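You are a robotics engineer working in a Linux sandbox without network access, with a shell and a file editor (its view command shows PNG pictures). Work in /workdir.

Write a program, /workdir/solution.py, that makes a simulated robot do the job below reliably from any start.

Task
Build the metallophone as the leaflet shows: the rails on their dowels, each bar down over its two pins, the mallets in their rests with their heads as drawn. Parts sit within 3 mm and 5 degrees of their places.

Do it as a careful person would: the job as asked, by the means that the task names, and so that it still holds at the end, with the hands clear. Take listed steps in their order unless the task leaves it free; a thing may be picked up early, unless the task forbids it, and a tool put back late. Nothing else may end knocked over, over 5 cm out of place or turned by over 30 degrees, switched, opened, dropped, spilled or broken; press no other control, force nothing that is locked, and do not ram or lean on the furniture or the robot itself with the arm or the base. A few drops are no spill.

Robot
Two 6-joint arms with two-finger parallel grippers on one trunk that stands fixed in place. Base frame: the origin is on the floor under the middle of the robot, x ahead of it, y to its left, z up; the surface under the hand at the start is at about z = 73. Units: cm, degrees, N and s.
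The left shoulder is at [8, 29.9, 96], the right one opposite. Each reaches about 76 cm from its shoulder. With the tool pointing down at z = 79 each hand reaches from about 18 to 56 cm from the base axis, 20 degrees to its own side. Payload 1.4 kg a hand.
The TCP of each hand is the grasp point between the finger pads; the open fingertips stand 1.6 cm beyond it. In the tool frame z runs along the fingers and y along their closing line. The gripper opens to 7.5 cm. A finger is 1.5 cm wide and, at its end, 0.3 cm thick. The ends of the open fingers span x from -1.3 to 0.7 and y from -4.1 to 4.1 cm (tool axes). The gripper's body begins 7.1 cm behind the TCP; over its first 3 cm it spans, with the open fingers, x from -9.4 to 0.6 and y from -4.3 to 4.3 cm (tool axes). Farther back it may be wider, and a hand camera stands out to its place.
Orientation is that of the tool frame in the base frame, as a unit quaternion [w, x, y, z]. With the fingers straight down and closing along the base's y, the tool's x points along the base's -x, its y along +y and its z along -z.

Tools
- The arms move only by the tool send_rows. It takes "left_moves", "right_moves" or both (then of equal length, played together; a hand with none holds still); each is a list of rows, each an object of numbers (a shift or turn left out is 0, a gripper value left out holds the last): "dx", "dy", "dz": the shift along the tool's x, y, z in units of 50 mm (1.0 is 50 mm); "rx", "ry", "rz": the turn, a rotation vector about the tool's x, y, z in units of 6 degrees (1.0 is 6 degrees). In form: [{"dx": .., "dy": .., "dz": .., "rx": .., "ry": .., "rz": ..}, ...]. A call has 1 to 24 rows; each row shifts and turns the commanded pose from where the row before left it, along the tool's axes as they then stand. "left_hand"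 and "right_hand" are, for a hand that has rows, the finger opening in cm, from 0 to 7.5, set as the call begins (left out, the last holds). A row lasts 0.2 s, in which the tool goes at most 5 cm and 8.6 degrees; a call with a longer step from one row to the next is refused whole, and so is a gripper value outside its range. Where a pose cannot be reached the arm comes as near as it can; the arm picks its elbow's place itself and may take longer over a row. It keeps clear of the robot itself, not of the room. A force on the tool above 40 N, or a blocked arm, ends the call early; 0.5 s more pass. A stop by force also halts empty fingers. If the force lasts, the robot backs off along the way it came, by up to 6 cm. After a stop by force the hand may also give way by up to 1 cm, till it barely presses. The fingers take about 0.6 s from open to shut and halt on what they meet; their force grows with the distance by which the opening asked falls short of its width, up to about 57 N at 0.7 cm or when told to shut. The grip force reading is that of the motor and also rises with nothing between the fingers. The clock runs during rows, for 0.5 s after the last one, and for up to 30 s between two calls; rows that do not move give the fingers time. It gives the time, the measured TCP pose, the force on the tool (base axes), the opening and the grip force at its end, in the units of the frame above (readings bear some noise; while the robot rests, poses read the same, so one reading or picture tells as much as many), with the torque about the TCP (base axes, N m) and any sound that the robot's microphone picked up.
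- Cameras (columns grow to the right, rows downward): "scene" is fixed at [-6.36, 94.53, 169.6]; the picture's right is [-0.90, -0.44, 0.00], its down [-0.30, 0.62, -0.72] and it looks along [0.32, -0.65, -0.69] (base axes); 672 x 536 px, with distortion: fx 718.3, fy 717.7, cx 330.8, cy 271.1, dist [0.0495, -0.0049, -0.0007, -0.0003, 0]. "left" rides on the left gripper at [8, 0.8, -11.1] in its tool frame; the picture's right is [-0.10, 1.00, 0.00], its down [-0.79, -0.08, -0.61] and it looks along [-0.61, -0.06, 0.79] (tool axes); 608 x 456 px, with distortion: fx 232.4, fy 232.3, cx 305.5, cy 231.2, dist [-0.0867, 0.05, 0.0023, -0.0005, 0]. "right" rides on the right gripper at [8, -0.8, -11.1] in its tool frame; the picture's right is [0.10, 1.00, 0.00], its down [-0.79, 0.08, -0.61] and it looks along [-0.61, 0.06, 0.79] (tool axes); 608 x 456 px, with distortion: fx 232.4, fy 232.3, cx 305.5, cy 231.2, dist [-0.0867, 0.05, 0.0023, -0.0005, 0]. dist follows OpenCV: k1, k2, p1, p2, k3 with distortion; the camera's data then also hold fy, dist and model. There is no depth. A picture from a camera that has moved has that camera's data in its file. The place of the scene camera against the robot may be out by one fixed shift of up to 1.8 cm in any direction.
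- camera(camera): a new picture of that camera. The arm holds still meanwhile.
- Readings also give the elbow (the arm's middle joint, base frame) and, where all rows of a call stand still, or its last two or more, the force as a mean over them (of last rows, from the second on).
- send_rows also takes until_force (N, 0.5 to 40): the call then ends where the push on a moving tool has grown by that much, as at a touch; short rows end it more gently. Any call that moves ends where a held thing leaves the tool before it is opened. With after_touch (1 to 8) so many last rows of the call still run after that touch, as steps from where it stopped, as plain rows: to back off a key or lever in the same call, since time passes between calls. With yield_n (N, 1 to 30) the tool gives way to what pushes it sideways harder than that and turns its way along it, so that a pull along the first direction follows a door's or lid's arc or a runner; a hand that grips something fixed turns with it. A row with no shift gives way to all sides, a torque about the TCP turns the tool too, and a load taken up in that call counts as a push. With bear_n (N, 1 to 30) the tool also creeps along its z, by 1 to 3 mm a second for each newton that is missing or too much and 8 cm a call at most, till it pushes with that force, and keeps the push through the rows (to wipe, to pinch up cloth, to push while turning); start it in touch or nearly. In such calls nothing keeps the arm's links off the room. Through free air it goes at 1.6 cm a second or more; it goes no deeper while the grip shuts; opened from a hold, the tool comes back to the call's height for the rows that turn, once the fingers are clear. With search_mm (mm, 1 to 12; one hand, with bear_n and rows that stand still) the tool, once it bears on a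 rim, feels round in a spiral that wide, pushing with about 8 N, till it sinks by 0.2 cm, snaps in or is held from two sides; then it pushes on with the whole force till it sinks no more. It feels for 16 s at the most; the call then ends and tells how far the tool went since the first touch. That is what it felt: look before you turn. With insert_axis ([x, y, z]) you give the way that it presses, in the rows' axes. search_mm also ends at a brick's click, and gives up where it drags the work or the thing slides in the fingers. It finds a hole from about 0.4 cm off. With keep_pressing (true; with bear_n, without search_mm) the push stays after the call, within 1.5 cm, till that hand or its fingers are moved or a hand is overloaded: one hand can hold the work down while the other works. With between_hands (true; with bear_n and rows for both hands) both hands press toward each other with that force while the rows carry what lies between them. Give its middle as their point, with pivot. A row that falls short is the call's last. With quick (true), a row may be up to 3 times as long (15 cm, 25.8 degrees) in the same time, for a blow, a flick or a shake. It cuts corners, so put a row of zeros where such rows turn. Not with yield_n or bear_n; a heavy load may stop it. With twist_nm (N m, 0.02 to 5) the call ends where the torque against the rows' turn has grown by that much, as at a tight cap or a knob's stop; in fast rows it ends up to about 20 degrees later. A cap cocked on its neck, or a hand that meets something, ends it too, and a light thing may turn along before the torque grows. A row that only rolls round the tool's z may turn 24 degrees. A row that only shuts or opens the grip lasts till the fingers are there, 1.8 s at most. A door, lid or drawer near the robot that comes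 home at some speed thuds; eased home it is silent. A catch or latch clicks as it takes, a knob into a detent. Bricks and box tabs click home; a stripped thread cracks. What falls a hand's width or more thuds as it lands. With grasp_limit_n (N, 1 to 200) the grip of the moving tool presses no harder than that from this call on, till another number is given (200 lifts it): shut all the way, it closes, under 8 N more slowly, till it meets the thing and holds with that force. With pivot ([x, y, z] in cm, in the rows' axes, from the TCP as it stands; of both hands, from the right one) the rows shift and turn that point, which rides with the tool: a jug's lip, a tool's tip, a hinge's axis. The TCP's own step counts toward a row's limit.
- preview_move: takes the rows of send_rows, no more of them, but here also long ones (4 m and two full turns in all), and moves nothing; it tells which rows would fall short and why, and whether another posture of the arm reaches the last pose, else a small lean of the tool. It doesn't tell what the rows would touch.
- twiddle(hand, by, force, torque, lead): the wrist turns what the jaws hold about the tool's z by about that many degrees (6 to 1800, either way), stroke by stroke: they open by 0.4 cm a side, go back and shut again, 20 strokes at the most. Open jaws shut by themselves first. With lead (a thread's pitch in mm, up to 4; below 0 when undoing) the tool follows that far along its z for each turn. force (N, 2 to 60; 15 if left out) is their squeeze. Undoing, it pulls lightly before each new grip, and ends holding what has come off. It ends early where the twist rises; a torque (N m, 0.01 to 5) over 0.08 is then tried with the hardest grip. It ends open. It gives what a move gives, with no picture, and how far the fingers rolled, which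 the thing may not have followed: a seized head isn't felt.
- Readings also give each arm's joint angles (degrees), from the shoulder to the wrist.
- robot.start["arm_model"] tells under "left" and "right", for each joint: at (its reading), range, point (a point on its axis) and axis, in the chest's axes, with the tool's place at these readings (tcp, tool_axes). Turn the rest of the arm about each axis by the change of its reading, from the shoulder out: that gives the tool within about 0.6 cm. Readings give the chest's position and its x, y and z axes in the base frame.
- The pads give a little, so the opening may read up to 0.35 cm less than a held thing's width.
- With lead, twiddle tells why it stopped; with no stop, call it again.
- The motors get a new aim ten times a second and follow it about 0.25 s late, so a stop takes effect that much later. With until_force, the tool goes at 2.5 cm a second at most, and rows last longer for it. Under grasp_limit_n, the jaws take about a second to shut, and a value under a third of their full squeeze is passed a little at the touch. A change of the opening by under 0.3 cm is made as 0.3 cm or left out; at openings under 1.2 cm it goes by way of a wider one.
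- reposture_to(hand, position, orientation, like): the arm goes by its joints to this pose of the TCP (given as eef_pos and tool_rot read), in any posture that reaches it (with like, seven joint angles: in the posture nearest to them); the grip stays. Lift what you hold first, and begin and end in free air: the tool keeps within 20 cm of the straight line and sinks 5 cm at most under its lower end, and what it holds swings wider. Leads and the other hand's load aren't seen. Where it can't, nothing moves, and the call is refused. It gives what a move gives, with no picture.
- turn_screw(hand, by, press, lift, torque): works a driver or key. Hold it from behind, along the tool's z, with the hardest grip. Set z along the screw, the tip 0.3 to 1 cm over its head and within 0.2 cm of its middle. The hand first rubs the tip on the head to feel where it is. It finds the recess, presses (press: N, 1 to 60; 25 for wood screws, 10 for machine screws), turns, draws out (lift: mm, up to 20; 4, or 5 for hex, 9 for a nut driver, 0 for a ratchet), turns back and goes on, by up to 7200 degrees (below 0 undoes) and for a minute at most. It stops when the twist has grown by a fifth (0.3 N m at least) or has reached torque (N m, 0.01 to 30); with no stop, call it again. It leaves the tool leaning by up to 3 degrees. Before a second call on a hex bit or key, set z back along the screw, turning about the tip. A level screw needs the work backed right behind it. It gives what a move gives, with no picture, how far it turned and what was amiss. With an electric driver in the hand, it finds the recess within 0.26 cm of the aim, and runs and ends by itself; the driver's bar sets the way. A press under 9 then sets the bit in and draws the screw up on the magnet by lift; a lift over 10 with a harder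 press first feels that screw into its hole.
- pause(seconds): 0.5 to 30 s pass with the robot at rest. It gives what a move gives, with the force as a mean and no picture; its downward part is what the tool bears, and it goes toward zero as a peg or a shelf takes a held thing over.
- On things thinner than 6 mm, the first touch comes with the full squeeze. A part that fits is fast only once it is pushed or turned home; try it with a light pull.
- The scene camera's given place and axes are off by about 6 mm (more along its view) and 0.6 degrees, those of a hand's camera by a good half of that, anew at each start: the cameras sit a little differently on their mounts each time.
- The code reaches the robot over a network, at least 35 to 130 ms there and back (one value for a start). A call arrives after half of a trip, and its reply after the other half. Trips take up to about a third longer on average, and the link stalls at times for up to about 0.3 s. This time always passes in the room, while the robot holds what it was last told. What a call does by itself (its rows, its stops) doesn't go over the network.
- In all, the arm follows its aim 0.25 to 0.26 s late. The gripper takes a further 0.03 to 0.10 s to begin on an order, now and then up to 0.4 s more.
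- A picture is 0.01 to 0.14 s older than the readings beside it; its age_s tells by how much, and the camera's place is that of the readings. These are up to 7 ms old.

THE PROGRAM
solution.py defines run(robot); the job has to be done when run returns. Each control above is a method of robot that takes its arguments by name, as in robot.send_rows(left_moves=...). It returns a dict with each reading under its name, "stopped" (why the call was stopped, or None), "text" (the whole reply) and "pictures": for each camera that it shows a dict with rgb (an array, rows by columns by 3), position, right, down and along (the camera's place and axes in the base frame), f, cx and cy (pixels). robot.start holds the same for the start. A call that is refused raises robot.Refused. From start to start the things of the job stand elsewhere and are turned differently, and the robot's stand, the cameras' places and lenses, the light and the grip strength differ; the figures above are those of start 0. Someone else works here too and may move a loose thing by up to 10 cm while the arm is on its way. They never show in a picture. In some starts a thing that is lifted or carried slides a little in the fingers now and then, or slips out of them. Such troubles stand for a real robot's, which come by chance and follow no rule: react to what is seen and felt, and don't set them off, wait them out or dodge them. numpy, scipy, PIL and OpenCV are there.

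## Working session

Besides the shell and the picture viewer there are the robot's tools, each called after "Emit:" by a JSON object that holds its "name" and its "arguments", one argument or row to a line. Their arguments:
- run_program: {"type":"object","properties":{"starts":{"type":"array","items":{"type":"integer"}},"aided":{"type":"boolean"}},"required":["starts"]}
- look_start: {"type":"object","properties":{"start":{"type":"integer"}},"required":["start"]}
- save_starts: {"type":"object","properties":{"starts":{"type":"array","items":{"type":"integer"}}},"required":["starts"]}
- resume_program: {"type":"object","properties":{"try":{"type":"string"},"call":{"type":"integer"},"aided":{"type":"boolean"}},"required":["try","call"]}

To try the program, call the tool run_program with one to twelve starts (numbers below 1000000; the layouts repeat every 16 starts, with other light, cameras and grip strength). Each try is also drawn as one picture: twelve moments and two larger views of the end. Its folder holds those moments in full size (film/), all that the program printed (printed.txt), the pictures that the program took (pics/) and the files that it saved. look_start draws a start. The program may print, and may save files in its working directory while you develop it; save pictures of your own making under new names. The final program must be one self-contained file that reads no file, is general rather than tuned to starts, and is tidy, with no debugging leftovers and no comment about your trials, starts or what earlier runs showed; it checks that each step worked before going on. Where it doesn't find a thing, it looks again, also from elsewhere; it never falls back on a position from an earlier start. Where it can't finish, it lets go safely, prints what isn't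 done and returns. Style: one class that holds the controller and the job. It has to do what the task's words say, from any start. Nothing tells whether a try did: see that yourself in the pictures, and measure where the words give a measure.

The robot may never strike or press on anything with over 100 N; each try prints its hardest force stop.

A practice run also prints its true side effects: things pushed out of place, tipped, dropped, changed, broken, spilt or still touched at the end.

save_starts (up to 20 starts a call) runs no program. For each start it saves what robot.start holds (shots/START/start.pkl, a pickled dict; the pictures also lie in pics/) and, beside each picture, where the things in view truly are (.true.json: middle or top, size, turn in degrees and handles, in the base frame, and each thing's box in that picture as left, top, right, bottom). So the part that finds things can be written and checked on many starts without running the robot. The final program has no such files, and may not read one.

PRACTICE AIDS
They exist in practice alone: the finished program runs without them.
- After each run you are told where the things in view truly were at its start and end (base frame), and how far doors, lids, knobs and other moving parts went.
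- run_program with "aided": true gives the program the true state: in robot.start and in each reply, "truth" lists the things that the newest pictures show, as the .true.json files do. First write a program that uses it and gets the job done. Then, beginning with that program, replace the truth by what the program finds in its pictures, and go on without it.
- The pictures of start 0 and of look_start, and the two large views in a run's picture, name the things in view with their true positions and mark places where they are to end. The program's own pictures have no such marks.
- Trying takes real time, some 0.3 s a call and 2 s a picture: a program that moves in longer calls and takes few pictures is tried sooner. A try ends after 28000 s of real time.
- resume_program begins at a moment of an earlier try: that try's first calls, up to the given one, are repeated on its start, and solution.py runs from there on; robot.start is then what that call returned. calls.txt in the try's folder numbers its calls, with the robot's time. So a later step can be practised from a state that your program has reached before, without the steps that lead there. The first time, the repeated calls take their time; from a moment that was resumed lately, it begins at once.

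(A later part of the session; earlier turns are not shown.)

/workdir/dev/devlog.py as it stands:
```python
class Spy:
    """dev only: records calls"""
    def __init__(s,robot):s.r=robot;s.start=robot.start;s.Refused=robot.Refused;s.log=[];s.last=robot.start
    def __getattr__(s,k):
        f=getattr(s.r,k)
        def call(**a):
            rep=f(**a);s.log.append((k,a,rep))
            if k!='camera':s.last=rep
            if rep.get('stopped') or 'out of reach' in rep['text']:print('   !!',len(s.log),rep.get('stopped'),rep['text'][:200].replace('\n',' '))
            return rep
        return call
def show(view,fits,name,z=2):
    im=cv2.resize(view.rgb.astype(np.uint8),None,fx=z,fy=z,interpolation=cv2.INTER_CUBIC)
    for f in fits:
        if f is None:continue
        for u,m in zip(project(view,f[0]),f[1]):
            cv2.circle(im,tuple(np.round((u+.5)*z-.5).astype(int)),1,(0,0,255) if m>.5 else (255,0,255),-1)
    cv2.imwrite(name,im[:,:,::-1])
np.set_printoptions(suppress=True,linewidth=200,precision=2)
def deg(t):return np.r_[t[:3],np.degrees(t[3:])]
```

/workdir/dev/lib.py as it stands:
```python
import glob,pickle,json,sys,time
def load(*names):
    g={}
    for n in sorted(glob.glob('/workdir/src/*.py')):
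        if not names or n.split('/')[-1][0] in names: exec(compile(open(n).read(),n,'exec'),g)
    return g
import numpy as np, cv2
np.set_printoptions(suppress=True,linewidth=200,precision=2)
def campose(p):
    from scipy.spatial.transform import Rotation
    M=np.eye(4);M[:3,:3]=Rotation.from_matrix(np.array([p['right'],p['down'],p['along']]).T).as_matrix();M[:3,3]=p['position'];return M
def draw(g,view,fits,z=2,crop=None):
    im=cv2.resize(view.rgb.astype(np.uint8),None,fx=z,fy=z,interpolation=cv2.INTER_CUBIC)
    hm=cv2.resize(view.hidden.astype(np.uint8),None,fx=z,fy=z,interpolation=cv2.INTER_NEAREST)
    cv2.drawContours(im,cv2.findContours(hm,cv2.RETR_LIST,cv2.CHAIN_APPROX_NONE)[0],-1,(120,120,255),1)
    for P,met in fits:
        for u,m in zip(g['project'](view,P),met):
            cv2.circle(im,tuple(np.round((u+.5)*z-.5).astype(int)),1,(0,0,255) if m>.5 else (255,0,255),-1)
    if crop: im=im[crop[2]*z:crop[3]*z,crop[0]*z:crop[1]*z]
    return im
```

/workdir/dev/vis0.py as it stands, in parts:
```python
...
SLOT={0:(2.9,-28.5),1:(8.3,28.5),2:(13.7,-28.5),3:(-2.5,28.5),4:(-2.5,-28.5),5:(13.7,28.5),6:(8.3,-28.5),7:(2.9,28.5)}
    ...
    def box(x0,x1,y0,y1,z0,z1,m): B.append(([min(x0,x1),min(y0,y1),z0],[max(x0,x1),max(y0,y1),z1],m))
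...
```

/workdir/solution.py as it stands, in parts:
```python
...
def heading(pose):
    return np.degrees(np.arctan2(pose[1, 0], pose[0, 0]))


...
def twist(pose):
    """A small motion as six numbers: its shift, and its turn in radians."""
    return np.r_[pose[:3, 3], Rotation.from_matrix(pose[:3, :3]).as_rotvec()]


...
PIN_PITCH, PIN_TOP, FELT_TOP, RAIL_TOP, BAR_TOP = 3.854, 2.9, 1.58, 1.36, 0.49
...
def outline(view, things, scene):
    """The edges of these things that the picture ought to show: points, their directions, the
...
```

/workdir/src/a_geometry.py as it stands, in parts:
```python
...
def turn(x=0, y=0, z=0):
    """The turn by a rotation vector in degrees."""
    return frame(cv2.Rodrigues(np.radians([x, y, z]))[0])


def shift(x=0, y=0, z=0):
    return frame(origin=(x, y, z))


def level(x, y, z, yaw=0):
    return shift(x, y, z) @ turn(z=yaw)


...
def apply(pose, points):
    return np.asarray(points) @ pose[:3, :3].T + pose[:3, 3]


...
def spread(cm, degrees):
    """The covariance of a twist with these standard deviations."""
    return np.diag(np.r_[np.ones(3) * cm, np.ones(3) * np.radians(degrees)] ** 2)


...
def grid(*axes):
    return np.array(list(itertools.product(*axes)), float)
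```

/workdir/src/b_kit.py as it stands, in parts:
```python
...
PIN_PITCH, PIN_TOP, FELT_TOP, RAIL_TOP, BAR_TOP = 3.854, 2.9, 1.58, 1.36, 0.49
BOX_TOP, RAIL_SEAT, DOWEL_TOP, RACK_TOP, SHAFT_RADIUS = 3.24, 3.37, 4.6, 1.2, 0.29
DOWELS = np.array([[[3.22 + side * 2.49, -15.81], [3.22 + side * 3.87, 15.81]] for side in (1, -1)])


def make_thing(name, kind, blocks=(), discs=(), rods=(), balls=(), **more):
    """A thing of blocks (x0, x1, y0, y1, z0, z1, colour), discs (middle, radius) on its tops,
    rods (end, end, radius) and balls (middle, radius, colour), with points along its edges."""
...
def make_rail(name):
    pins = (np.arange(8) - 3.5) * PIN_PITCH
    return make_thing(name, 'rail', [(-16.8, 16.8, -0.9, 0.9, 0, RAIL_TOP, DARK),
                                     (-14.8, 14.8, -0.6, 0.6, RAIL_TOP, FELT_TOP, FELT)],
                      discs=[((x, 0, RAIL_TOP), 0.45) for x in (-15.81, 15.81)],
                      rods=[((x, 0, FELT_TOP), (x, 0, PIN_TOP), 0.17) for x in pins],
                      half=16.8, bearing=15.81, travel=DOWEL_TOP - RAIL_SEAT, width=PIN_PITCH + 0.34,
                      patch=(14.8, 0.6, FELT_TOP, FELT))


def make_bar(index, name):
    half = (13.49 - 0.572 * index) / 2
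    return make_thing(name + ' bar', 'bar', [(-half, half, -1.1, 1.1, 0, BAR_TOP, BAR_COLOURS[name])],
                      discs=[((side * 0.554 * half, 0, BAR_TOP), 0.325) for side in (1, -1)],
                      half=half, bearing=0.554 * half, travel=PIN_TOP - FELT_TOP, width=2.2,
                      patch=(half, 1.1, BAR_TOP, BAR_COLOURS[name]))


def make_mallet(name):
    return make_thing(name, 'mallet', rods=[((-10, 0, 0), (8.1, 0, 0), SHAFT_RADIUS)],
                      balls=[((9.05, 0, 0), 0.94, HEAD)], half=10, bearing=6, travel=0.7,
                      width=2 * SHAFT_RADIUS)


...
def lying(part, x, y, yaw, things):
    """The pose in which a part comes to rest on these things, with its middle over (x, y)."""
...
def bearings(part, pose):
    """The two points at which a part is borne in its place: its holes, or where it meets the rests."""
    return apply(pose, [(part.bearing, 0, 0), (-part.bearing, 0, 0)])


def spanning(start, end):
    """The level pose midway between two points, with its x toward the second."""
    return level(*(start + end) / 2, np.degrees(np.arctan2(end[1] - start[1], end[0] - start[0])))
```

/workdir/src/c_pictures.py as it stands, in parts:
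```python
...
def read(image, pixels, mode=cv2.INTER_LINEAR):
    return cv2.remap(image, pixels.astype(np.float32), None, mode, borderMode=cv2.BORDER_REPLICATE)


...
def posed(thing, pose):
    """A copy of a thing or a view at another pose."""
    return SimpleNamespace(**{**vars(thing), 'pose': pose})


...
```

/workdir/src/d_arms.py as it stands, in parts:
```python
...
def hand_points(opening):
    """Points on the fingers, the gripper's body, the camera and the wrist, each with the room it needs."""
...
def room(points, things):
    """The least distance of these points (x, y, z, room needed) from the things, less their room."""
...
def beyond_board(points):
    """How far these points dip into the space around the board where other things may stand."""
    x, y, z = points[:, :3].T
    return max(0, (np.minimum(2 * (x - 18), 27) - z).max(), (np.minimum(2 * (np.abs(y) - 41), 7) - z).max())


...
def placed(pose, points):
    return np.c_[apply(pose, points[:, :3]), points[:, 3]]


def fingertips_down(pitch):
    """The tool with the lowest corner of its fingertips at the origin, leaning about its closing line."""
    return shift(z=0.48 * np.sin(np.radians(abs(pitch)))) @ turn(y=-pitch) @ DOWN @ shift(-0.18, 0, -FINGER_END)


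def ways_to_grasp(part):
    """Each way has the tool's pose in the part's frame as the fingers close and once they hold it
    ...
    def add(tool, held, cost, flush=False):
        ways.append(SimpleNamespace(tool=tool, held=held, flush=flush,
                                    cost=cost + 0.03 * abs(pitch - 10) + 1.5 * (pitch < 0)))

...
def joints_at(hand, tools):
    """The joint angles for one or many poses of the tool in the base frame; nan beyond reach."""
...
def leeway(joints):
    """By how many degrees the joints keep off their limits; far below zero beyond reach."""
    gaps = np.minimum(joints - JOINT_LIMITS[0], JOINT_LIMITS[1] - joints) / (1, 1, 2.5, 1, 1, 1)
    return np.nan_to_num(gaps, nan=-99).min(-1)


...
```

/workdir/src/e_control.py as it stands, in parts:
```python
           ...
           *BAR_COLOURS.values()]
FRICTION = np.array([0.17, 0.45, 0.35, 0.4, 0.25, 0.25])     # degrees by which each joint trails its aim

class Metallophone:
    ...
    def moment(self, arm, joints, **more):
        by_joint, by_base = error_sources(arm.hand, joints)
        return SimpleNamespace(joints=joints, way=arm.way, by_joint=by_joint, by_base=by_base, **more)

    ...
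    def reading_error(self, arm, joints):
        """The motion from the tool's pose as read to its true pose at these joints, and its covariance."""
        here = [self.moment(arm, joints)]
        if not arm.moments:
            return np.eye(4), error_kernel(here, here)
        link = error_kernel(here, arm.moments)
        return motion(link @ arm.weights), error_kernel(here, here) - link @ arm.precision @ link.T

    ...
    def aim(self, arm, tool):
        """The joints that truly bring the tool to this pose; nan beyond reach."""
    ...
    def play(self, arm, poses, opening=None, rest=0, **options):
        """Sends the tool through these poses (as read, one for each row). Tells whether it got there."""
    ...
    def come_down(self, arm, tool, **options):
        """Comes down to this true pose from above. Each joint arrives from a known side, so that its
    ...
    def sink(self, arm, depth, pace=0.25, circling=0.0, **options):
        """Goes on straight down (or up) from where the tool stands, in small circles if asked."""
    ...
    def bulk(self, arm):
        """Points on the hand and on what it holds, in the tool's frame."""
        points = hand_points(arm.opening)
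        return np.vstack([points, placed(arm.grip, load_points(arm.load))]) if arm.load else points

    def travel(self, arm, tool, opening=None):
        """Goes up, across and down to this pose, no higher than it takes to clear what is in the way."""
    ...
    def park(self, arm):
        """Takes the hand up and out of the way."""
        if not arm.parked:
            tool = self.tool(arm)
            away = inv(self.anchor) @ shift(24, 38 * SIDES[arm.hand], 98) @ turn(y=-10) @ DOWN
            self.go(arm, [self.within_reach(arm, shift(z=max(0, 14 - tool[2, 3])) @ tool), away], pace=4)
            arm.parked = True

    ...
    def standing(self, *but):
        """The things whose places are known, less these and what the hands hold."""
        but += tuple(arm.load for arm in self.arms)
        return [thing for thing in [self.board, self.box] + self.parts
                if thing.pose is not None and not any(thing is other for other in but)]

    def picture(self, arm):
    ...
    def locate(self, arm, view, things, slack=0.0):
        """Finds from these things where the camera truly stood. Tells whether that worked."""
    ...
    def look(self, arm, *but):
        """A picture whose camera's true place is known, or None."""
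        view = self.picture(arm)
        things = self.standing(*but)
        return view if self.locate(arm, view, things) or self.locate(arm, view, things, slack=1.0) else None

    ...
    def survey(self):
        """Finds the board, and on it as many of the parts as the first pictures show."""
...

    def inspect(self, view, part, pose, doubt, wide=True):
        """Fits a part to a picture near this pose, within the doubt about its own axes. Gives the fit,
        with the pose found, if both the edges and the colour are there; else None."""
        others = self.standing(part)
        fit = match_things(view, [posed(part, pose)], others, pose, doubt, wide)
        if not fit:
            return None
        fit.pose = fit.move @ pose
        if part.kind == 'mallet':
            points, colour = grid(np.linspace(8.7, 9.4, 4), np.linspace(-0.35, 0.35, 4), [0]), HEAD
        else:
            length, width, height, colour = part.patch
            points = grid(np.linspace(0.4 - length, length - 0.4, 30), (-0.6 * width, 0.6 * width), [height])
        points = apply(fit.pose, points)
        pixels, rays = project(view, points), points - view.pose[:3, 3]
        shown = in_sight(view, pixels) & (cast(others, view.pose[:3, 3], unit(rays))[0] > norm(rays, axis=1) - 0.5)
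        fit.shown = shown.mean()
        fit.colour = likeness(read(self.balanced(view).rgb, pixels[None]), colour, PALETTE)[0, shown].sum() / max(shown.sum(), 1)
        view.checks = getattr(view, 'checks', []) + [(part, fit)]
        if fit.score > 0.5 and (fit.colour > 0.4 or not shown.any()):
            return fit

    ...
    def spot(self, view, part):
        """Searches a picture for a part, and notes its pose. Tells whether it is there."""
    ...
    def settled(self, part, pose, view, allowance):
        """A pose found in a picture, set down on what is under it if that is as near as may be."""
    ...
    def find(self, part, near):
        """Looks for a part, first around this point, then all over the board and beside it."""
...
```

View /workdir/v/leaf.png

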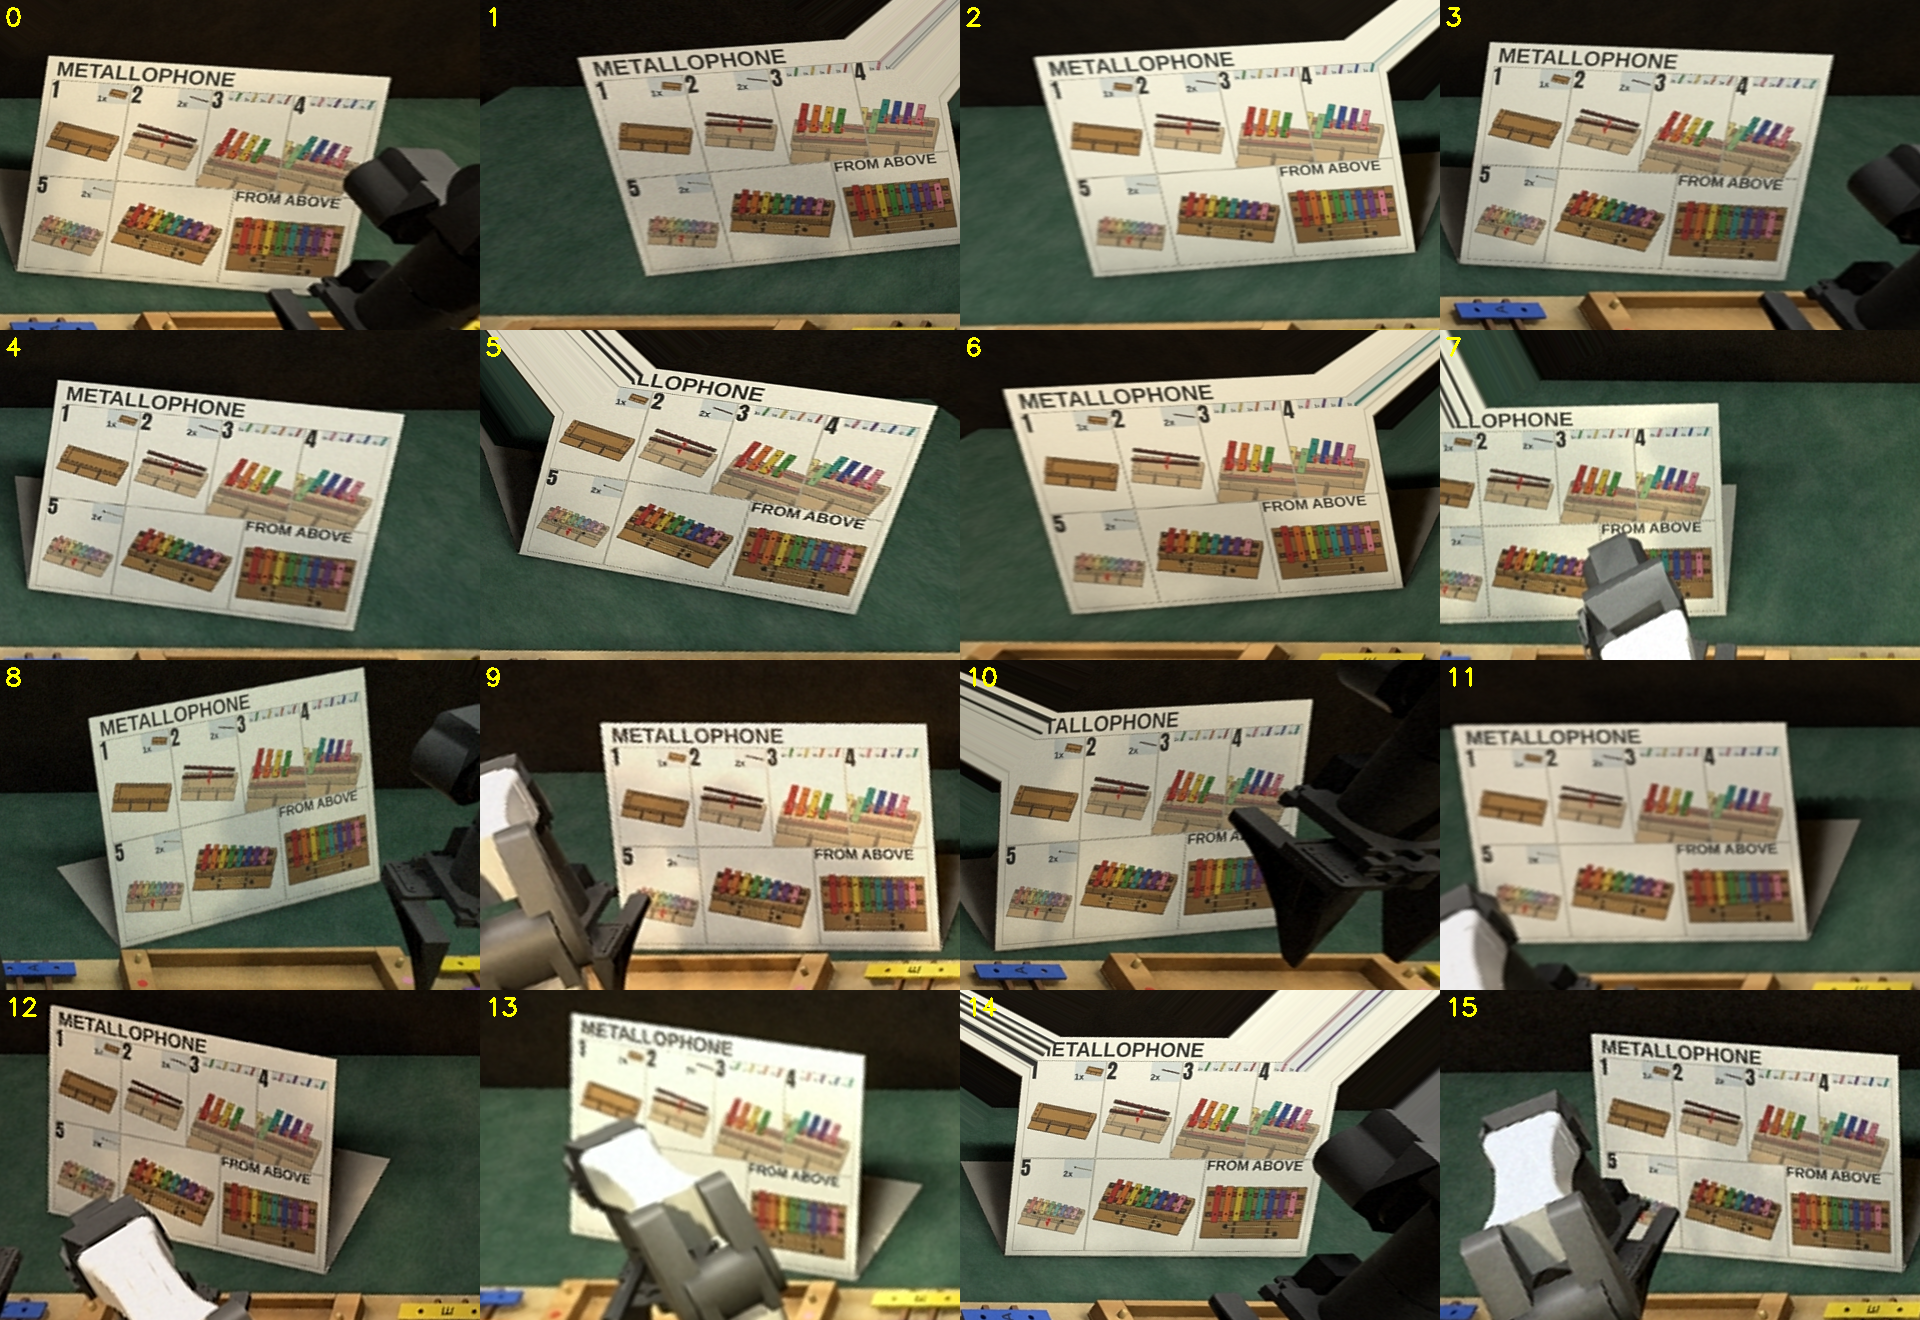

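```bash
cd /workdir; cat > src/f_job.py <<'E'

    # ---- planning

    def places(self, part):
        """The free places of a part in the finished instrument: poses, each with a cost."""
        if part.kind == 'bar':
            pins = [max(apply(rail.pose, [(side * part.station, 0, FELT_TOP) for side in (1, -1)]),
                        key=lambda pin: pin[1] * part.station) for rail in self.rails]
            pose = spanning(*sorted(pins, key=lambda pin: pin[0]))
            return [(pose, 0), (pose @ turn(z=180), 40)]
        if part.kind == 'rail':
            found = [(self.box.pose @ spanning(*np.c_[ends, [RAIL_SEAT] * 2]) @ turn(z=flip), 5 * near)
                     for near, ends in enumerate(DOWELS) for flip in (0, 180)]
        else:
            found = [(self.box.pose @ level(*rest) @ turn(x=roll), 0.02 * abs(roll))
                     for rest in RESTS for roll in range(-50, 51, 10)]
        taken = [other.pose for other in self.parts if other.seated and other is not part and other.kind == part.kind]
        return [(pose, cost) for pose, cost in found if all(norm(pose[:2, 3] - t[:2, 3]) > 1.5 for t in taken)]

    def stopovers(self, part):
        """Poses on the bare board in which a part can be put down, to be taken anew."""
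        rest = lying(part, 0, 0, 0, [posed(self.board, shift(10))])
        poses = [level(x, y, 0, yaw) @ rest
                 for x, y, yaw in grid(np.arange(-14, -5, 2), np.arange(-16, 17, 4), range(0, 360, 30))]
        points = np.array([apply(pose, grid((-part.half, part.half), (-1.1, 1.1), [0])) for pose in poses])
        return [pose for pose, x in zip(poses, points[..., 0]) if x.min() > -17 and x.max() < -4.2]

    def strain(self, arm, tools):
        """Roughly what it costs the arm to hold these poses and to rise from them; inf beyond reach."""
        usual = np.mean([moment.joints for moment in arm.moments] or [arm.joints], axis=0)
        tools = tools @ inv(self.reading_error(arm, usual)[0])
        gap = np.minimum(*(leeway(joints_at(arm.hand, self.anchor @ shift(z=rise) @ tools)) for rise in (0, 4)))
        return np.where(gap > 0, 0.04 * np.maximum(0, 12 - gap) ** 2, np.inf)

    def hindrance(self, arm, part, pose, tool, opening):
        """What it costs to bring the hand down to a part at this pose; inf if it can't be done."""
        if min(leeway(self.aim(arm, shift(z=rise) @ tool)) for rise in (0, 3.5)) < 1.5:
            return np.inf
        things, hand = self.standing(part) + [posed(part, pose)], placed(tool, hand_points(opening))
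        least = min(room(hand + (0, 0, rise, 0), things) for rise in (0, 1, 2.5))
        return np.inf if least < -0.05 else 3 * beyond_board(hand)

    def plan(self, part, start, ends, arms, ways, taking=True):
        """The cheapest move of a part from start to one of the ends (pose, cost); None if there is none."""
        poses = np.array([pose for pose, _ in ends])
        tools, helds = (np.array([getattr(way, key) for way in ways]) for key in ('tool', 'held'))
        costs = np.full((len(arms), len(ways), len(ends)), np.inf)
        for a, arm in enumerate(arms):
            first = np.array([way.cost for way in ways]) + (self.strain(arm, start @ tools) if taking else 0)
            able = np.isfinite(first)
            costs[a, able] = (first[able, None] + [cost for _, cost in ends]
                              + self.strain(arm, poses @ helds[able, None]))
        checked = set()
        while np.isfinite(costs.min()):
            a, w, e = np.unravel_index(costs.argmin(), costs.shape)
            arm, way = arms[a], ways[w]
            if taking and (a, w) not in checked:
                checked.add((a, w))
                costs[a, w] += self.hindrance(arm, part, start, start @ way.tool, part.width + 1.4)
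            elif (a, w, e) not in checked:
                checked.add((a, w, e))
                costs[a, w, e] += self.hindrance(arm, part, poses[e], poses[e] @ way.held, part.width + 0.9)
            else:
                return SimpleNamespace(arm=arm, way=way, end=poses[e], number=e, cost=costs[a, w, e])

    def route(self, part, holder=None):
        """The next move of a part: to its place if that is cheap enough, else to a stopover from which it is."""
        ways, places = ways_to_grasp(part), self.places(part)
        now = ([holder], [SimpleNamespace(tool=inv(holder.grip), held=inv(holder.grip), cost=0)], False
               ) if holder else (self.arms, ways)
        direct = self.plan(part, part.pose, places, *now)
        if direct:
            direct.final = True
            if direct.cost < STOPOVER_COST + 2:
                return direct
        ways = [way for way in ways if way.flush or part.kind != 'bar']
        tools, helds = (np.array([getattr(way, key) for way in ways]) for key in ('tool', 'held'))
        poses = np.array(self.stopovers(part))
        onward = np.full(len(poses), np.inf)
        for arm in self.arms:
            last = (self.strain(arm, np.array([pose for pose, _ in places]) @ helds[:, None])
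                    + [cost for _, cost in places]).min(1) + [way.cost for way in ways]
            onward = np.minimum(onward, (self.strain(arm, poses[:, None] @ tools) + last).min(1))
        onward += STOPOVER_COST + [0 if self.vacant(part, pose) else np.inf for pose in poses]
        checked = set()
        while True:
            move = self.plan(part, part.pose, list(zip(poses, onward)), *now)
            if not move or direct and direct.cost <= move.cost:
                return direct
            if move.number in checked:
                move.final = False
                return move
            checked.add(move.number)
            then = self.plan(part, move.end, places, self.arms, ways)
            onward[move.number] = STOPOVER_COST + then.cost if then else np.inf

    def vacant(self, part, pose):
        """Whether a part at this pose on the bare board would keep clear of everything else."""
        points = apply(pose, grid(np.linspace(-part.half, part.half, 25), (-1, 1), [0]))
        return room(np.c_[points[:, :2], np.tile((0.9, 0.8), (len(points), 1))], self.standing(part)) > 0

    # ---- handling

    def recheck(self, arm, part):
        """Looks whether a part lies where it was, or else in view, and notes its pose."""
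        view = self.look(arm, part)
        if not view:
            return False
        fit = self.inspect(view, part, part.pose, spread(np.array([0.4, 0.3, 0.2]), np.array([3, 2, 2])))
        if fit and fit.score > 0.6:
            part.pose = self.settled(part, fit.pose, view, 0.25)
            return True
        return self.spot(view, part)

    def watch(self, arm):
        """Looks at the part in the hand, and notes how it sits there. Tells whether it still does."""
        part = arm.load
        if arm.opening > max(part.width - 0.6, 0.12):
            view = self.picture(arm)
            arm.oriented = any(self.locate(arm, view, self.standing(), slack) for slack in (0, 1))
            tool = view.pose @ inv(arm.mount)
            fits = []
            for slip in (1, 4):
                doubt = spread(np.array([0.3 * slip, 0.12, 0.3 * slip]), np.array([2, 3 * slip, 1.5]))
                fits += filter(None, [self.inspect(view, part, tool @ arm.grip, doubt, tool @ shift(z=1))])
                if fits and fits[0].score > 0.66:
                    break
            if fits:
                part.pose = max(fits, key=lambda fit: fit.score).pose
                arm.grip = inv(tool) @ part.pose
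                return True
        return False

    def pick(self, arm, part, way):
        """Takes hold of a part and lifts it. Tells whether it is in the hand."""
        planned = part.pose
        if not self.travel(arm, shift(z=4) @ planned @ way.tool, part.width + 1.4):
            return False
        for gap in (2, 1.4):
            if not self.recheck(arm, part):
                self.find(part, planned[:3, 3])
                return False
            if norm(bearings(part, part.pose) - bearings(part, planned), axis=1).max() > 0.6:
                return False
            if not self.come_down(arm, shift(z=gap) @ part.pose @ way.tool):
                return False
        grasp = shift(z=-0.3 * way.flush) @ part.pose @ way.tool
        self.sink(arm, self.tool(arm)[2, 3] - grasp[2, 3])
        self.play(arm, [], opening=0, rest=4)
        if not -0.45 < arm.opening - part.width < 0.25:
            self.let_go(arm, part.width + 1.4)
            return False
        arm.load, arm.grip, part.seated = part, inv(way.held), False
        self.sink(arm, -3, pace=0.5)
        return self.watch(arm)

    def let_go(self, arm, opening):
        """Opens the fingers this far and draws them up."""
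        self.play(arm, [], opening=opening, rest=3)
        arm.load = None
        self.sink(arm, -3.5, pace=0.6)

    def offsets(self, part, goal):
        """How far to the side of its goal a part's worse end is, and how high its two ends are over it."""
        off = bearings(part, part.pose) - bearings(part, goal)
        return norm(off[:, :2], axis=1).max(), off[:, 2]

    def seat(self, arm, goal):
        """Brings the part in the hand down into its place. Tells whether it sits there."""
        part = arm.load

        def above(gap):
            return shift(z=part.travel + gap) @ goal @ inv(arm.grip)

        def press(depth, circling=0.0):
            self.sink(arm, depth, circling=circling)
            return self.watch(arm) and arm.oriented

        if not (self.travel(arm, above(2)) and self.watch(arm)):
            return False
        for _ in range(3):
            for tries, gap in enumerate((0.9, 0.35, 0.35, 0.35, 0.35)):
                if not (self.come_down(arm, above(gap)) and self.watch(arm)):
                    return False
                aside, heights = self.offsets(part, goal)
                if tries and aside < part.play + 0.02 * tries:
                    break
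            for height in (part.travel - 0.75, -0.1)[part.travel < 1:]:
                if not press(heights.mean() - height):
                    return False
                aside, heights = self.offsets(part, goal)
                if heights.max() > max(height, 0) + 0.35 and aside < 0.45:
                    if not press(0.1, circling=0.4):
                        return False
                    aside, heights = self.offsets(part, goal)
                if heights.max() > max(height, 0) + 0.35 or aside > 0.3:
                    break
            else:
                return True
            self.sink(arm, heights.min() - part.travel - 1.5, pace=0.4)
            if not self.watch(arm):
                return False
        return False

    def lay_down(self, arm, pose):
        """Sets the part in the hand down on the board. Tells whether it lies there."""
        if not (self.travel(arm, shift(z=2.5) @ pose @ inv(arm.grip)) and self.watch(arm)
                and self.come_down(arm, shift(z=1) @ pose @ inv(arm.grip))):
            return False
        return self.sink(arm, (self.tool(arm) @ arm.grip)[2, 3] - pose[2, 3] + 0.15)

    def in_place(self, part):
        """Whether a part, as last seen, sits in one of its places."""
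        return any(aside < 0.27 and np.abs(heights).max() < 0.3
                   for aside, heights in (self.offsets(part, goal) for goal, _ in self.places(part)))

    def confirm(self, view, part, goal):
        """Checks in a picture that a part sits in this place, and notes its pose."""
        fit = view and self.inspect(view, part, goal, spread(np.array([0.3, 0.2, 0.3]), 2))
        if fit and fit.score > 0.58:
            part.pose = fit.pose
            part.seated = self.in_place(part)
            level_fit = self.inspect(view, part, goal, spread(np.array([0.15, 0.1, 0.01]), np.array([0.05, 0.05, 0.7])))
            if part.seated and level_fit:
                part.pose = level_fit.pose
        return bool(fit) and fit.score > 0.58

    def deliver(self, arm):
        """Takes the part in the hand to its place, or to a stopover, and lets go of it there."""
        part = arm.load
        for _ in range(4):
            move = self.route(part, arm)
            if move and (self.seat if move.final else self.lay_down)(arm, move.end):
                self.let_go(arm, part.width + 0.9)
                part.pose = move.end
                if not (move.final and self.confirm(self.look(arm, part), part, move.end) or self.recheck(arm, part)):
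                    self.find(part, move.end[:3, 3])
                return
            if not move or not self.watch(arm):
                break
        self.abandon(arm)

    def abandon(self, arm):
        """Frees the hand: what it may still hold is set down on the bare board first."""
        part, near = arm.load, (self.tool(arm) @ arm.grip)[:3, 3]
        if arm.opening > 0.12:
            way = SimpleNamespace(tool=inv(arm.grip), held=inv(arm.grip), cost=0)
            ends = [(pose, 0.1 * norm(pose[:3, 3] - near)) for pose in self.stopovers(part) if self.vacant(part, pose)]
            move = ends and self.plan(part, part.pose, ends, [arm], [way], False)
            if move and self.travel(arm, shift(z=2.5) @ move.end @ way.held):
                near = move.end[:3, 3]
            self.sink(arm, placed(self.tool(arm), self.bulk(arm))[:, 2].min(), until_force=10)
        self.let_go(arm, part.width + 1.4)
        self.find(part, near)

    # ---- the job

    def install(self, part):
        """Keeps at one part till it sits in its place. Tells whether it does."""
        for _ in range(10):
            if part.pose is None and not self.find(part, np.zeros(3)):
                return False
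            part.seated = part.seated or self.in_place(part)
            if part.seated:
                return True
            move = self.route(part)
            if not move:
                self.find(part, part.pose[:3, 3])
            elif self.pick(move.arm, part, move.way):
                self.deliver(move.arm)
            elif move.arm.load:
                self.abandon(move.arm)
        return part.seated

    def build(self):
        if not self.survey():
            print('Not done: the work board was not found.')
            return
        all(self.install(part) for part in self.parts)
        for arm in self.arms:
            self.park(arm)
        missing = [part.name for part in self.parts if not part.seated]
        print('Not done: ' + ', '.join(missing) + '.' if missing else 'The metallophone is built.')


def run(robot):
    Metallophone(robot).build()
E
python - <<'E'
import re
p='/workdir/src/b_kit.py';s=open(p).read()
s=s.replace("for side in (1, -1)])\n\n\ndef make_thing","for side in (1, -1)])\nRESTS = ((-5.0, 0, 2.21, 90), (-7.8, 0, 2.21, -90))     # a mallet's middle, and the way that its head points\n\n\ndef make_thing")
s=s.replace("width=PIN_PITCH + 0.34,\n","width=PIN_PITCH + 0.34, play=0.05,\n")
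s=s.replace("travel=PIN_TOP - FELT_TOP, width=2.2,\n                      patch","travel=PIN_TOP - FELT_TOP, width=2.2, play=0.08,\n                      station=(3.5 - index) * PIN_PITCH, patch")
s=s.replace("width=2 * SHAFT_RADIUS)","width=2 * SHAFT_RADIUS, play=0.08)")
open(p,'w').write(s)
p='/workdir/src/e_control.py';s=open(p).read()
s=s.replace("def inspect(self, view, part, pose, doubt, wide=True):","def inspect(self, view, part, pose, doubt, pivot=None):")
s=s.replace("others, pose, doubt, wide)","others, pose if pivot is None else pivot, doubt)")
s=s.replace("FRICTION = ","STOPOVER_COST = 8\nFRICTION = ",1)
open(p,'w').write(s)
E
cat > dev/t11.py <<'E'
from lib import *
g=load();globals().update(g)
import vis0
class R:
    def __init__(s,st):s.start=st
BC={0:(36.5,9),1:(41.5,4),2:(51.5,4),3:(46.5,9),4:(46.5,4),5:(46.5,-11),6:(46.5,-1),7:(36.5,-6),8:(46.5,-11),9:(41.5,-6),10:(36.5,4),13:(41.5,9),15:(31.5,-1)}
st=pickle.load(open(f'/workdir/shots/0/start.pkl','rb'))
def desc(s,m,p):
    T=p.pose@m.way.tool;E=m.end@m.way.held
    tilt=lambda T:np.degrees(np.arccos(-T[2,2]))
    return '%s%s c%.0f t%.0f/%.0f l%.0f/%.0f%s'%(m.arm.hand[0],'' if m.final else '~',m.cost,tilt(T),tilt(E),leeway(s.aim(m.arm,T)),leeway(s.aim(m.arm,E)),'F' if m.way.flush else '')
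for n in map(int,sys.argv[1:]):
    s=Metallophone(R(st));s.box.pose=shift(5.8);s.anchor=shift(*BC[n],73.9);t=time.time()
    for r,x in zip(s.rails,(-7.8,-13)):r.pose=level(x,0,0,90)
    for i,b in enumerate(s.bars):b.pose=level(*vis0.SLOT[i],1.2,90)
    for m,sd in zip(s.mallets,(1,-1)):m.pose=level(-11.1,28*sd,1.42,90*sd)
    out=[]
    for p in s.parts:
        o=p.name[:3]+':'
        for k in range(3):
            m=s.route(p)
            if not m:o+=' NONE';p.pose=s.places(p)[0][0];p.seated=True;break
            o+=' '+desc(s,m,p);p.pose=m.end
            if m.final:p.seated=True;break
        out.append(o)
    print(n,BC[n],'%.0fs'%(time.time()-t),' | '.join(out),flush=True)
E
cd dev; timeout 550 python t11.py 0 1 2 5 15
```

```text
Traceback (most recent call last):
  File "/workdir/dev/t11.py", line 2, in <module>
    g=load();globals().update(g)
  File "/workdir/dev/lib.py", line 5, in load
    if not names or n.split('/')[-1][0] in names: exec(compile(open(n).read(),n,'exec'),g)
                                                       ~~~~~~~^^^^^^^^^^^^^^^^^^^^^^^^^
  File "/workdir/src/f_job.py", line 4
    def places(self, part):
IndentationError: unexpected indent
```

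```bash
cd /workdir; python - <<'E'
p='/workdir/dev/lib.py';s=open(p).read()
s=s.replace("""    for n in sorted(glob.glob('/workdir/src/*.py')):
        if not names or n.split('/')[-1][0] in names: exec(compile(open(n).read(),n,'exec'),g)
""","""    src=''.join(open(n).read() for n in sorted(glob.glob('/workdir/src/*.py')));open('/tmp/all.py','w').write(src)
    exec(compile(src,'/tmp/all.py','exec'),g)
""")
open(p,'w').write(s)
E
cd dev; timeout 550 python t11.py 0 1 2 5 15
```

```text
Traceback (most recent call last):
  File "/workdir/dev/t11.py", line 21, in <module>
    m=s.route(p)
  File "/tmp/all.py", line 1130, in route
    onward += STOPOVER_COST + [0 if self.vacant(part, pose) else np.inf for pose in poses]
              ~~~~~~~~~~~~~~^~~~~~~~~~~~~~~~~~~~~~~~~~~~~~~~~~~~~~~~~~~~~~~~~~~~~~~~~~~~~~
TypeError: unsupported operand type(s) for +: 'int' and 'list'
```

```bash
cd /workdir; sed -i 's/onward += STOPOVER_COST + \[0 if self.vacant(part, pose) else np.inf for pose in poses\]/onward += [STOPOVER_COST if self.vacant(part, pose) else np.inf for pose in poses]/' src/f_job.py; cd dev; timeout 550 python t11.py 0 1 2 5 15
```

```text
0 (36.5, 9) 16s rai: l c0 t10/10 l18/18 | rai: l c5 t10/10 l15/27 | red: r~ c10 t10/10 l23/21F l c1 t10/10 l12/30F | ora: l c0 t10/10 l28/29 | yel: r c6 t45/45 l26/8 | gre: l c0 t10/10 l16/25 | tea: r c0 t25/25 l15/15 | blu: l c0 t10/10 l24/18 | pur: r c0 t10/10 l29/15 | pin: l c0 t20/20 l21/15 | mal: l c0 t0/0 l11/28 | mal: r c1 t11/21 l12/17
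1 (41.5, 4) 28s rai: l c0 t25/25 l21/17 | rai: l c5 t10/10 l22/15 | red: r~ c10 t10/10 l27/16F l c1 t10/10 l25/21F | ora: l c0 t10/10 l26/18 | yel: r c4 t35/35 l16/8 | gre: l c0 t15/15 l20/16 | tea: r c0 t25/25 l20/14 | blu: l c0 t25/25 l16/15 | pur: r c0 t15/15 l26/16 | pin: l c5 t30/30 l19/8F | mal: l c0 t10/10 l12/26 | mal: r c0 t15/15 l12/15
2 (51.5, 4) 120s rai: l c1 t45/45 l21/15 | rai: l c6 t30/30 l23/13 | red: r~ c10 t10/10 l17/26F l c1 t25/25 l26/14F | ora: l c2 t26/25 l11/12 | yel: NONE | gre: l c1 t35/35 l20/15 | tea: r c9 t50/50 l23/10 | blu: l c60 t44/40 l5/8 | pur: r c4 t31/30 l11/8 | pin: l~ c11 t10/10 l18/19F r c2 t30/30 l23/13F | mal: l c0 t10/14 l22/18 | mal: r c1 t15/25 l20/13
5 (46.5, -11) 123s rai: r c1 t25/25 l19/13 | rai: r c5 t15/15 l19/17 | red: r c5 t35/35 l4/11 | ora: l~ c11 t10/10 l13/14F r c2 t30/30 l13/14F | yel: r c3 t29/25 l11/15 | gre: r c1 t40/40 l12/28 | tea: r c0 t15/15 l12/12 | blu: NONE | pur: r c0 t15/15 l14/17 | pin: l~ c10 t10/10 l12/14F r c1 t10/10 l22/13F | mal: l c0 t10/22 l19/12 | mal: r c0 t5/5 l12/27
15 (31.5, -1) 1s rai: l c0 t10/10 l24/15 | rai: l c5 t10/10 l21/24 | red: r c1 t30/30 l16/15 | ora: l c0 t10/10 l21/29 | yel: r c0 t10/10 l28/15 | gre: l c0 t10/10 l10/23 | tea: r c0 t10/10 l10/25 | blu: l c0 t15/15 l23/15 | pur: r c0 t10/10 l21/29 | pin: l c4 t30/30 l12/8 | mal: r c1 t35/35 l14/20 | mal: l c1 t40/40 l15/17
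```

```bash
cd /workdir; cat > dev/trace.py <<'E'


# ======== development only
import pickle,time,traceback
class Dev(Metallophone):
    def say(s,*a):print('%3d %4.0f'%(len(s.robot.log),s.robot.last['clock']),*a)
    def picture(s,arm):
        v=super().picture(arm);v.n=len(s.robot.log);v.checks=[];s.view=v;return v
    def locate(s,arm,view,things,slack=0.):
        before=view.pose;ok=super().locate(arm,view,things,slack);f=view.fit
        d=deg(twist(inv(before@inv(arm.mount))@view.pose@inv(arm.mount)))
        view.note='cam %.2f/%d d%.2f/%.1f'%(f.score,f.met.sum(),norm(d[:3]),norm(d[3:])) if f else 'cam none'
        if not ok:s.say('   locate failed',arm.hand,view.note)
        view.things=things
        return ok
    def snap(s):
        v=s.view
        if v.pose is None:return
        e=outline(v,getattr(v,'things',[s.board]),s.standing()+[a.load for a in s.arms if a.load])
        show(v,[(e.points,np.ones(9999))]+[(f.edges.points*0+apply(np.eye(4),f.edges.points),f.met*.0+(f.met>.5)) for p,f in v.checks[-1:]],'o%03d.jpg'%v.n)
    def chk(s):
        return ' '.join('%.2f/%.2f/%.2f'%(f.score,getattr(f,'across',0),f.colour) for p,f in s.view.checks[-3:])
    def watch(s,arm):
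        g=arm.grip;ok=super().watch(arm);d=deg(twist(arm.grip@inv(g)));p=arm.load
        m=''
        if getattr(s,'goal',None) is not None:m='off '+str(((bearings(p,p.pose)-bearings(p,s.goal))*10).ravel().round(1))
        s.say('  watch',ok,'w%.2f'%arm.opening,getattr(s.view,'note',''),s.chk(),'slip %.2f/%.1f'%(norm(arm.grip[:3,3]-g[:3,3]),norm(d[3:])),m,'F%.0f'%norm(s.robot.last[arm.hand+'_ft_force']));s.snap();return ok
    def recheck(s,arm,part):
        b=part.pose;ok=super().recheck(arm,part)
        s.say('  recheck',ok,getattr(s.view,'note',''),s.chk(),deg(twist(inv(b)@part.pose)));s.snap();return ok
    def confirm(s,view,part,goal):
        ok=super().confirm(view,part,goal);s.say('  confirm',part.name,ok,part.seated,getattr(s.view,'note',''),s.chk(),((bearings(part,part.pose)-bearings(part,goal))*10).ravel().round(1));s.snap();return ok
    def spot(s,view,part):
        n=len(view.checks);ok=super().spot(view,part)
        if ok:s.say('  spot',part.name,part.pose[:3,3],'%.0f'%heading(part.pose),'tilt %.0f'%np.degrees(np.arccos(min(1,part.pose[2,2]))),s.chk(),view.note)
        return ok
    def find(s,part,near):
        s.say('FIND',part.name,near);ok=super().find(part,near);s.say(' found',ok);return ok
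    def abandon(s,arm):
        s.say('ABANDON',arm.opening);return super().abandon(arm)
    def route(s,part,holder=None):
        t=time.process_time();m=super().route(part,holder)
        if m:
            T=part.pose@m.way.tool;E=m.end@m.way.held;tilt=lambda T:np.degrees(np.arccos(-T[2,2]))
            s.say('ROUTE' if not holder else ' route',part.name,m.arm.hand,'final' if m.final else 'STOP %s %.0f'%(m.end[:3,3],heading(m.end)),'c%.0f t%.0f/%.0f l%.0f/%.0f'%(m.cost,tilt(T),tilt(E),leeway(s.aim(m.arm,T)),leeway(s.aim(m.arm,E))),'flush'*getattr(m.way,'flush',0),'%.0fs'%(time.process_time()-t))
        else:s.say('ROUTE',part.name,'NONE','%.0fs'%(time.process_time()-t))
        return m
    def seat(s,arm,goal):
        s.goal=goal;ok=super().seat(arm,goal);s.goal=None
        if not ok:s.say(' SEAT FAILED')
        return ok
    def pick(s,arm,part,way):
        ok=super().pick(arm,part,way)
        if not ok:s.say(' PICK FAILED',arm.opening)
        return ok
    def sink(s,arm,depth,pace=.25,circling=0.,**o):
        if circling:s.say('  CIRCLE')
        return super().sink(arm,depth,pace,circling,**o)
    def travel(s,arm,tool,opening=None):
        ok=super().travel(arm,tool,opening)
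        if not ok:s.say('  TRAVEL FAILED',tool[:3,3])
        return ok
def run(robot):
    robot=Spy(robot);s=Dev(robot)
    try:main(s)
    except Exception:traceback.print_exc();print(traceback.format_exc())
    finally:
        pickle.dump((robot.start,robot.log),open('log.pkl','wb'))
        print('calls',len(robot.log),'pictures',sum(k=='camera' for k,_,_ in robot.log),'clock',robot.last['clock'])
def main(s):s.build()
E
cat > dev/e7.py <<'E'
def main(s):
    s.survey();L,R=s.arms
    b=s.bars[5]
    for roll in(8,15,21,27,-15):
        home=lying(b,*b.pose[:2,3],heading(b.pose),s.standing(b));b.pose=home
        sg=1 if home[1,0]>0 else -1
        middle=level(0,0,BAR_TOP/2,0);tips=fingertips_down(10)
        r=np.radians(abs(roll));lower=shift(z=-max(.5,1.1*np.sin(r)-.245*np.cos(r)+.35))@tips
        way=SimpleNamespace(tool=middle@turn(x=roll*sg)@lower,held=middle@turn(x=roll*sg*.5)@lower,flush=False,cost=0)
        print('ROLL',roll,(home@way.tool)[:3,2],room(placed(home@way.tool,hand_points(3.6)),s.standing()))
        ok=s.pick(L,b,way);print(ok,L.opening)
        if L.load:
            for i in range(2):
                v=s.look(L);t=v.pose@inv(L.mount);f=s.inspect(v,b,t@L.grip,spread(.2,np.array([12,2,2])));L.grip=inv(t)@f.pose
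                print(' grip vs no snap',f.score,deg(twist(way.tool@L.grip)),'vs snap',deg(twist(middle@lower@L.grip)),L.opening);s.snap()
                s.play(L,[],rest=20)
            s.come_down(L,shift(z=1)@home@inv(L.grip));s.sink(L,.95);s.let_go(L,3.4);b.pose=home;s.recheck(L,b)
E
cat src/*.py dev/devlog.py dev/trace.py dev/e7.py > solution.py
```

```text
(no output)
```

Emit:
{"name": "run_program", "arguments": {
  "starts": [0]
}}

```text
start 0: the program ran to its end; ended at 133 s after 70 calls; force stops 0; side effects: none; picture: runs/010_start0/film.png
truly, at the start (base frame, cm): pin rail middle [28.7, 9.0, 75.3], turned -90.0 degrees; pin rail middle [23.5, 9.0, 75.3], turned -90.0 degrees; tone bar middle [39.4, -19.5, 75.3], turned 0.0 degrees; tone bar middle [44.8, 37.5, 75.3], turned 0.0 degrees; tone bar middle [50.2, -19.5, 75.3], turned 0.0 degrees; tone bar middle [34.0, 37.5, 75.3], turned 0.0 degrees; tone bar middle [34.0, -19.5, 75.3], turned 0.0 degrees; tone bar middle [50.2, 37.5, 75.3], turned 0.0 degrees; tone bar middle [44.8, -19.5, 75.3], turned 0.0 degrees; tone bar middle [39.4, 37.5, 75.3], turned 0.0 degrees; lesson mallet middle [25.4, 37.0, 75.4], turned 90.0 degrees; lesson mallet middle [25.4, -19.0, 75.4], turned -90.0 degrees; metallophone work board middle [36.5, 9.0, 74.4], turned -90.0 degrees; metallophone sound box middle [42.3, 9.0, 76.2], turned -90.0 degrees
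truly, at the end (base frame, cm): pin rail middle [28.7, 9.0, 75.3], turned -90.0 degrees; pin rail middle [23.5, 9.0, 75.3], turned -90.0 degrees; tone bar middle [39.4, -19.5, 75.3], turned 0.0 degrees; tone bar middle [44.8, 37.5, 75.3], turned 0.0 degrees; tone bar middle [50.2, -19.5, 75.3], turned 0.0 degrees; tone bar middle [34.0, 37.5, 75.3], turned 0.0 degrees; tone bar middle [34.0, -19.5, 75.3], turned 0.0 degrees; tone bar middle [50.0, 37.5, 75.3], turned 0.0 degrees; tone bar middle [44.8, -19.5, 75.3], turned 0.0 degrees; tone bar middle [39.4, 37.5, 75.3], turned 0.0 degrees; lesson mallet middle [25.4, 37.0, 75.4], turned 90.0 degrees; lesson mallet middle [25.4, -19.0, 75.4], turned -90.0 degrees; orange record cloth middle [52.8, 61.3, 75.0], its own corners [[51.5, 60.5, 73.1], [45.5, 54.0, 73.6], [59.5, 55.0, 73.1], [57.0, 68.8, 73.1]], 29% lying open; metallophone leaflet middle [67.8, 15.8, 86.3], turned -96.0 degrees; metallophone sound box middle [42.3, 9.0, 76.2], turned -90.0 degrees; metallophone work board middle [36.5, 9.0, 74.4], turned -90.0 degrees
17 -0.98] 0.6256163823813314
 16   40   recheck True cam 0.64/477 d0.10/0.8 0.86/0.00/1.00 0.86/0.00/1.00 [-0.04 -0.08  0.   -0.   -0.   -0.36]
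 18   42   recheck True cam 0.65/458 d0.23/0.3 0.85/0.00/0.85 0.85/0.00/0.86 [ 0.02 -0.01  0.    0.   -0.    0.02]
 23   51   watch True w2.09 cam 0.67/465 d0.10/0.1 0.84/0.00/0.68 slip 0.19/1.3  F1
True 2.09
 grip vs no snap 0.842510769103565 [-0.2  -0.01  0.06 -0.29 -0.15 -0.22] vs snap [-0.2  -0.03  0.07 -8.29 -0.16 -0.21] 2.09
 grip vs no snap 0.8425175891691405 [-0.21 -0.01  0.08 -0.2  -0.08 -0.23] vs snap [-0.21 -0.03  0.08 -8.2  -0.1  -0.23] 2.09
 32   68   recheck True cam 0.65/478 d0.04/0.1 0.86/0.00/0.99 0.85/0.00/0.99 [ 0.01  0.04  0.    0.   -0.   -0.08]
ROLL 15 [-0.25  0.17 -0.95] 0.40713884935700684
 35   71   recheck True cam 0.67/515 d0.12/0.4 0.85/0.00/1.00 0.86/0.00/1.00 [ 0.01  0.02  0.   -0.   -0.   -0.18]
 37   74   recheck True cam 0.66/484 d0.17/0.2 0.84/0.00/0.83 0.82/0.00/0.83 [-0.01 -0.02  0.   -0.   -0.    0.11]
 42   82   watch True w2.13 cam 0.68/469 d0.07/0.2 0.84/0.00/0.74 slip 0.16/2.0  F1
True 2.13
 grip vs no snap 0.8421265674199655 [-0.11 -0.03  0.14  0.09 -0.21 -0.19] vs snap [ -0.11  -0.06   0.16 -14.91  -0.23  -0.16] 2.13
 grip vs no snap 0.8319888800109704 [-0.11 -0.03  0.14  0.06 -0.23 -0.21] vs snap [ -0.11  -0.05   0.15 -14.94  -0.26  -0.18] 2.13
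 51  100   recheck True cam 0.65/482 d0.08/0.2 0.82/0.00/0.84 0.83/0.00/0.84 [ 0.04  0.06  0.   -0.   -0.   -0.44]
ROLL 21 [-0.35  0.18 -0.92] 0.23076850762175943
 52  101   TRAVEL FAILED [13.94 28.47  6.54]
 52  101  PICK FAILED 3.42
False 3.42
ROLL 27 [-0.45  0.18 -0.88] -0.04344855643499734
 52  101   TRAVEL FAILED [14.   28.47  6.39]
 52  101  PICK FAILED 3.42
False 3.42
ROLL -15 [ 0.26  0.17 -0.95] 0.35757122334607766
 54  105   recheck True cam 0.67/381 d0.12/0.2 0.86/0.00/1.00 0.86/0.00/1.00 [ 0.01 -0.02  0.    0.   -0.    0.18]
 56  107   recheck True cam 0.67/361 d0.03/0.1 0.85/0.00/0.99 0.85/0.00/0.99 [-0.01 -0.    0.   -0.   -0.   -0.04]
 61  116   watch True w2.13 cam 0.70/339 d0.08/0.1 0.81/0.00/0.69 slip 0.06/2.6  F1
True 2.13
 grip vs no snap 0.8085377349423292 [-0.02  0.02  0.09 -0.82 -0.3  -0.29] vs snap [-0.02  0.07  0.1  14.18 -0.26 -0.32] 2.13
 grip vs no snap 0.8148191512568866 [-0.03  0.03  0.1   0.17 -0.22 -0.4 ] vs snap [-0.03  0.07  0.11 15.17 -0.17 -0.43] 2.13
 70  133   recheck True cam 0.67/368 d0.04/0.1 0.84/0.00/1.00 0.84/0.00/1.00 [-0.03  0.04  0.   -0.   -0.    0.01]
calls 70 pictures 23 clock 133.1
```

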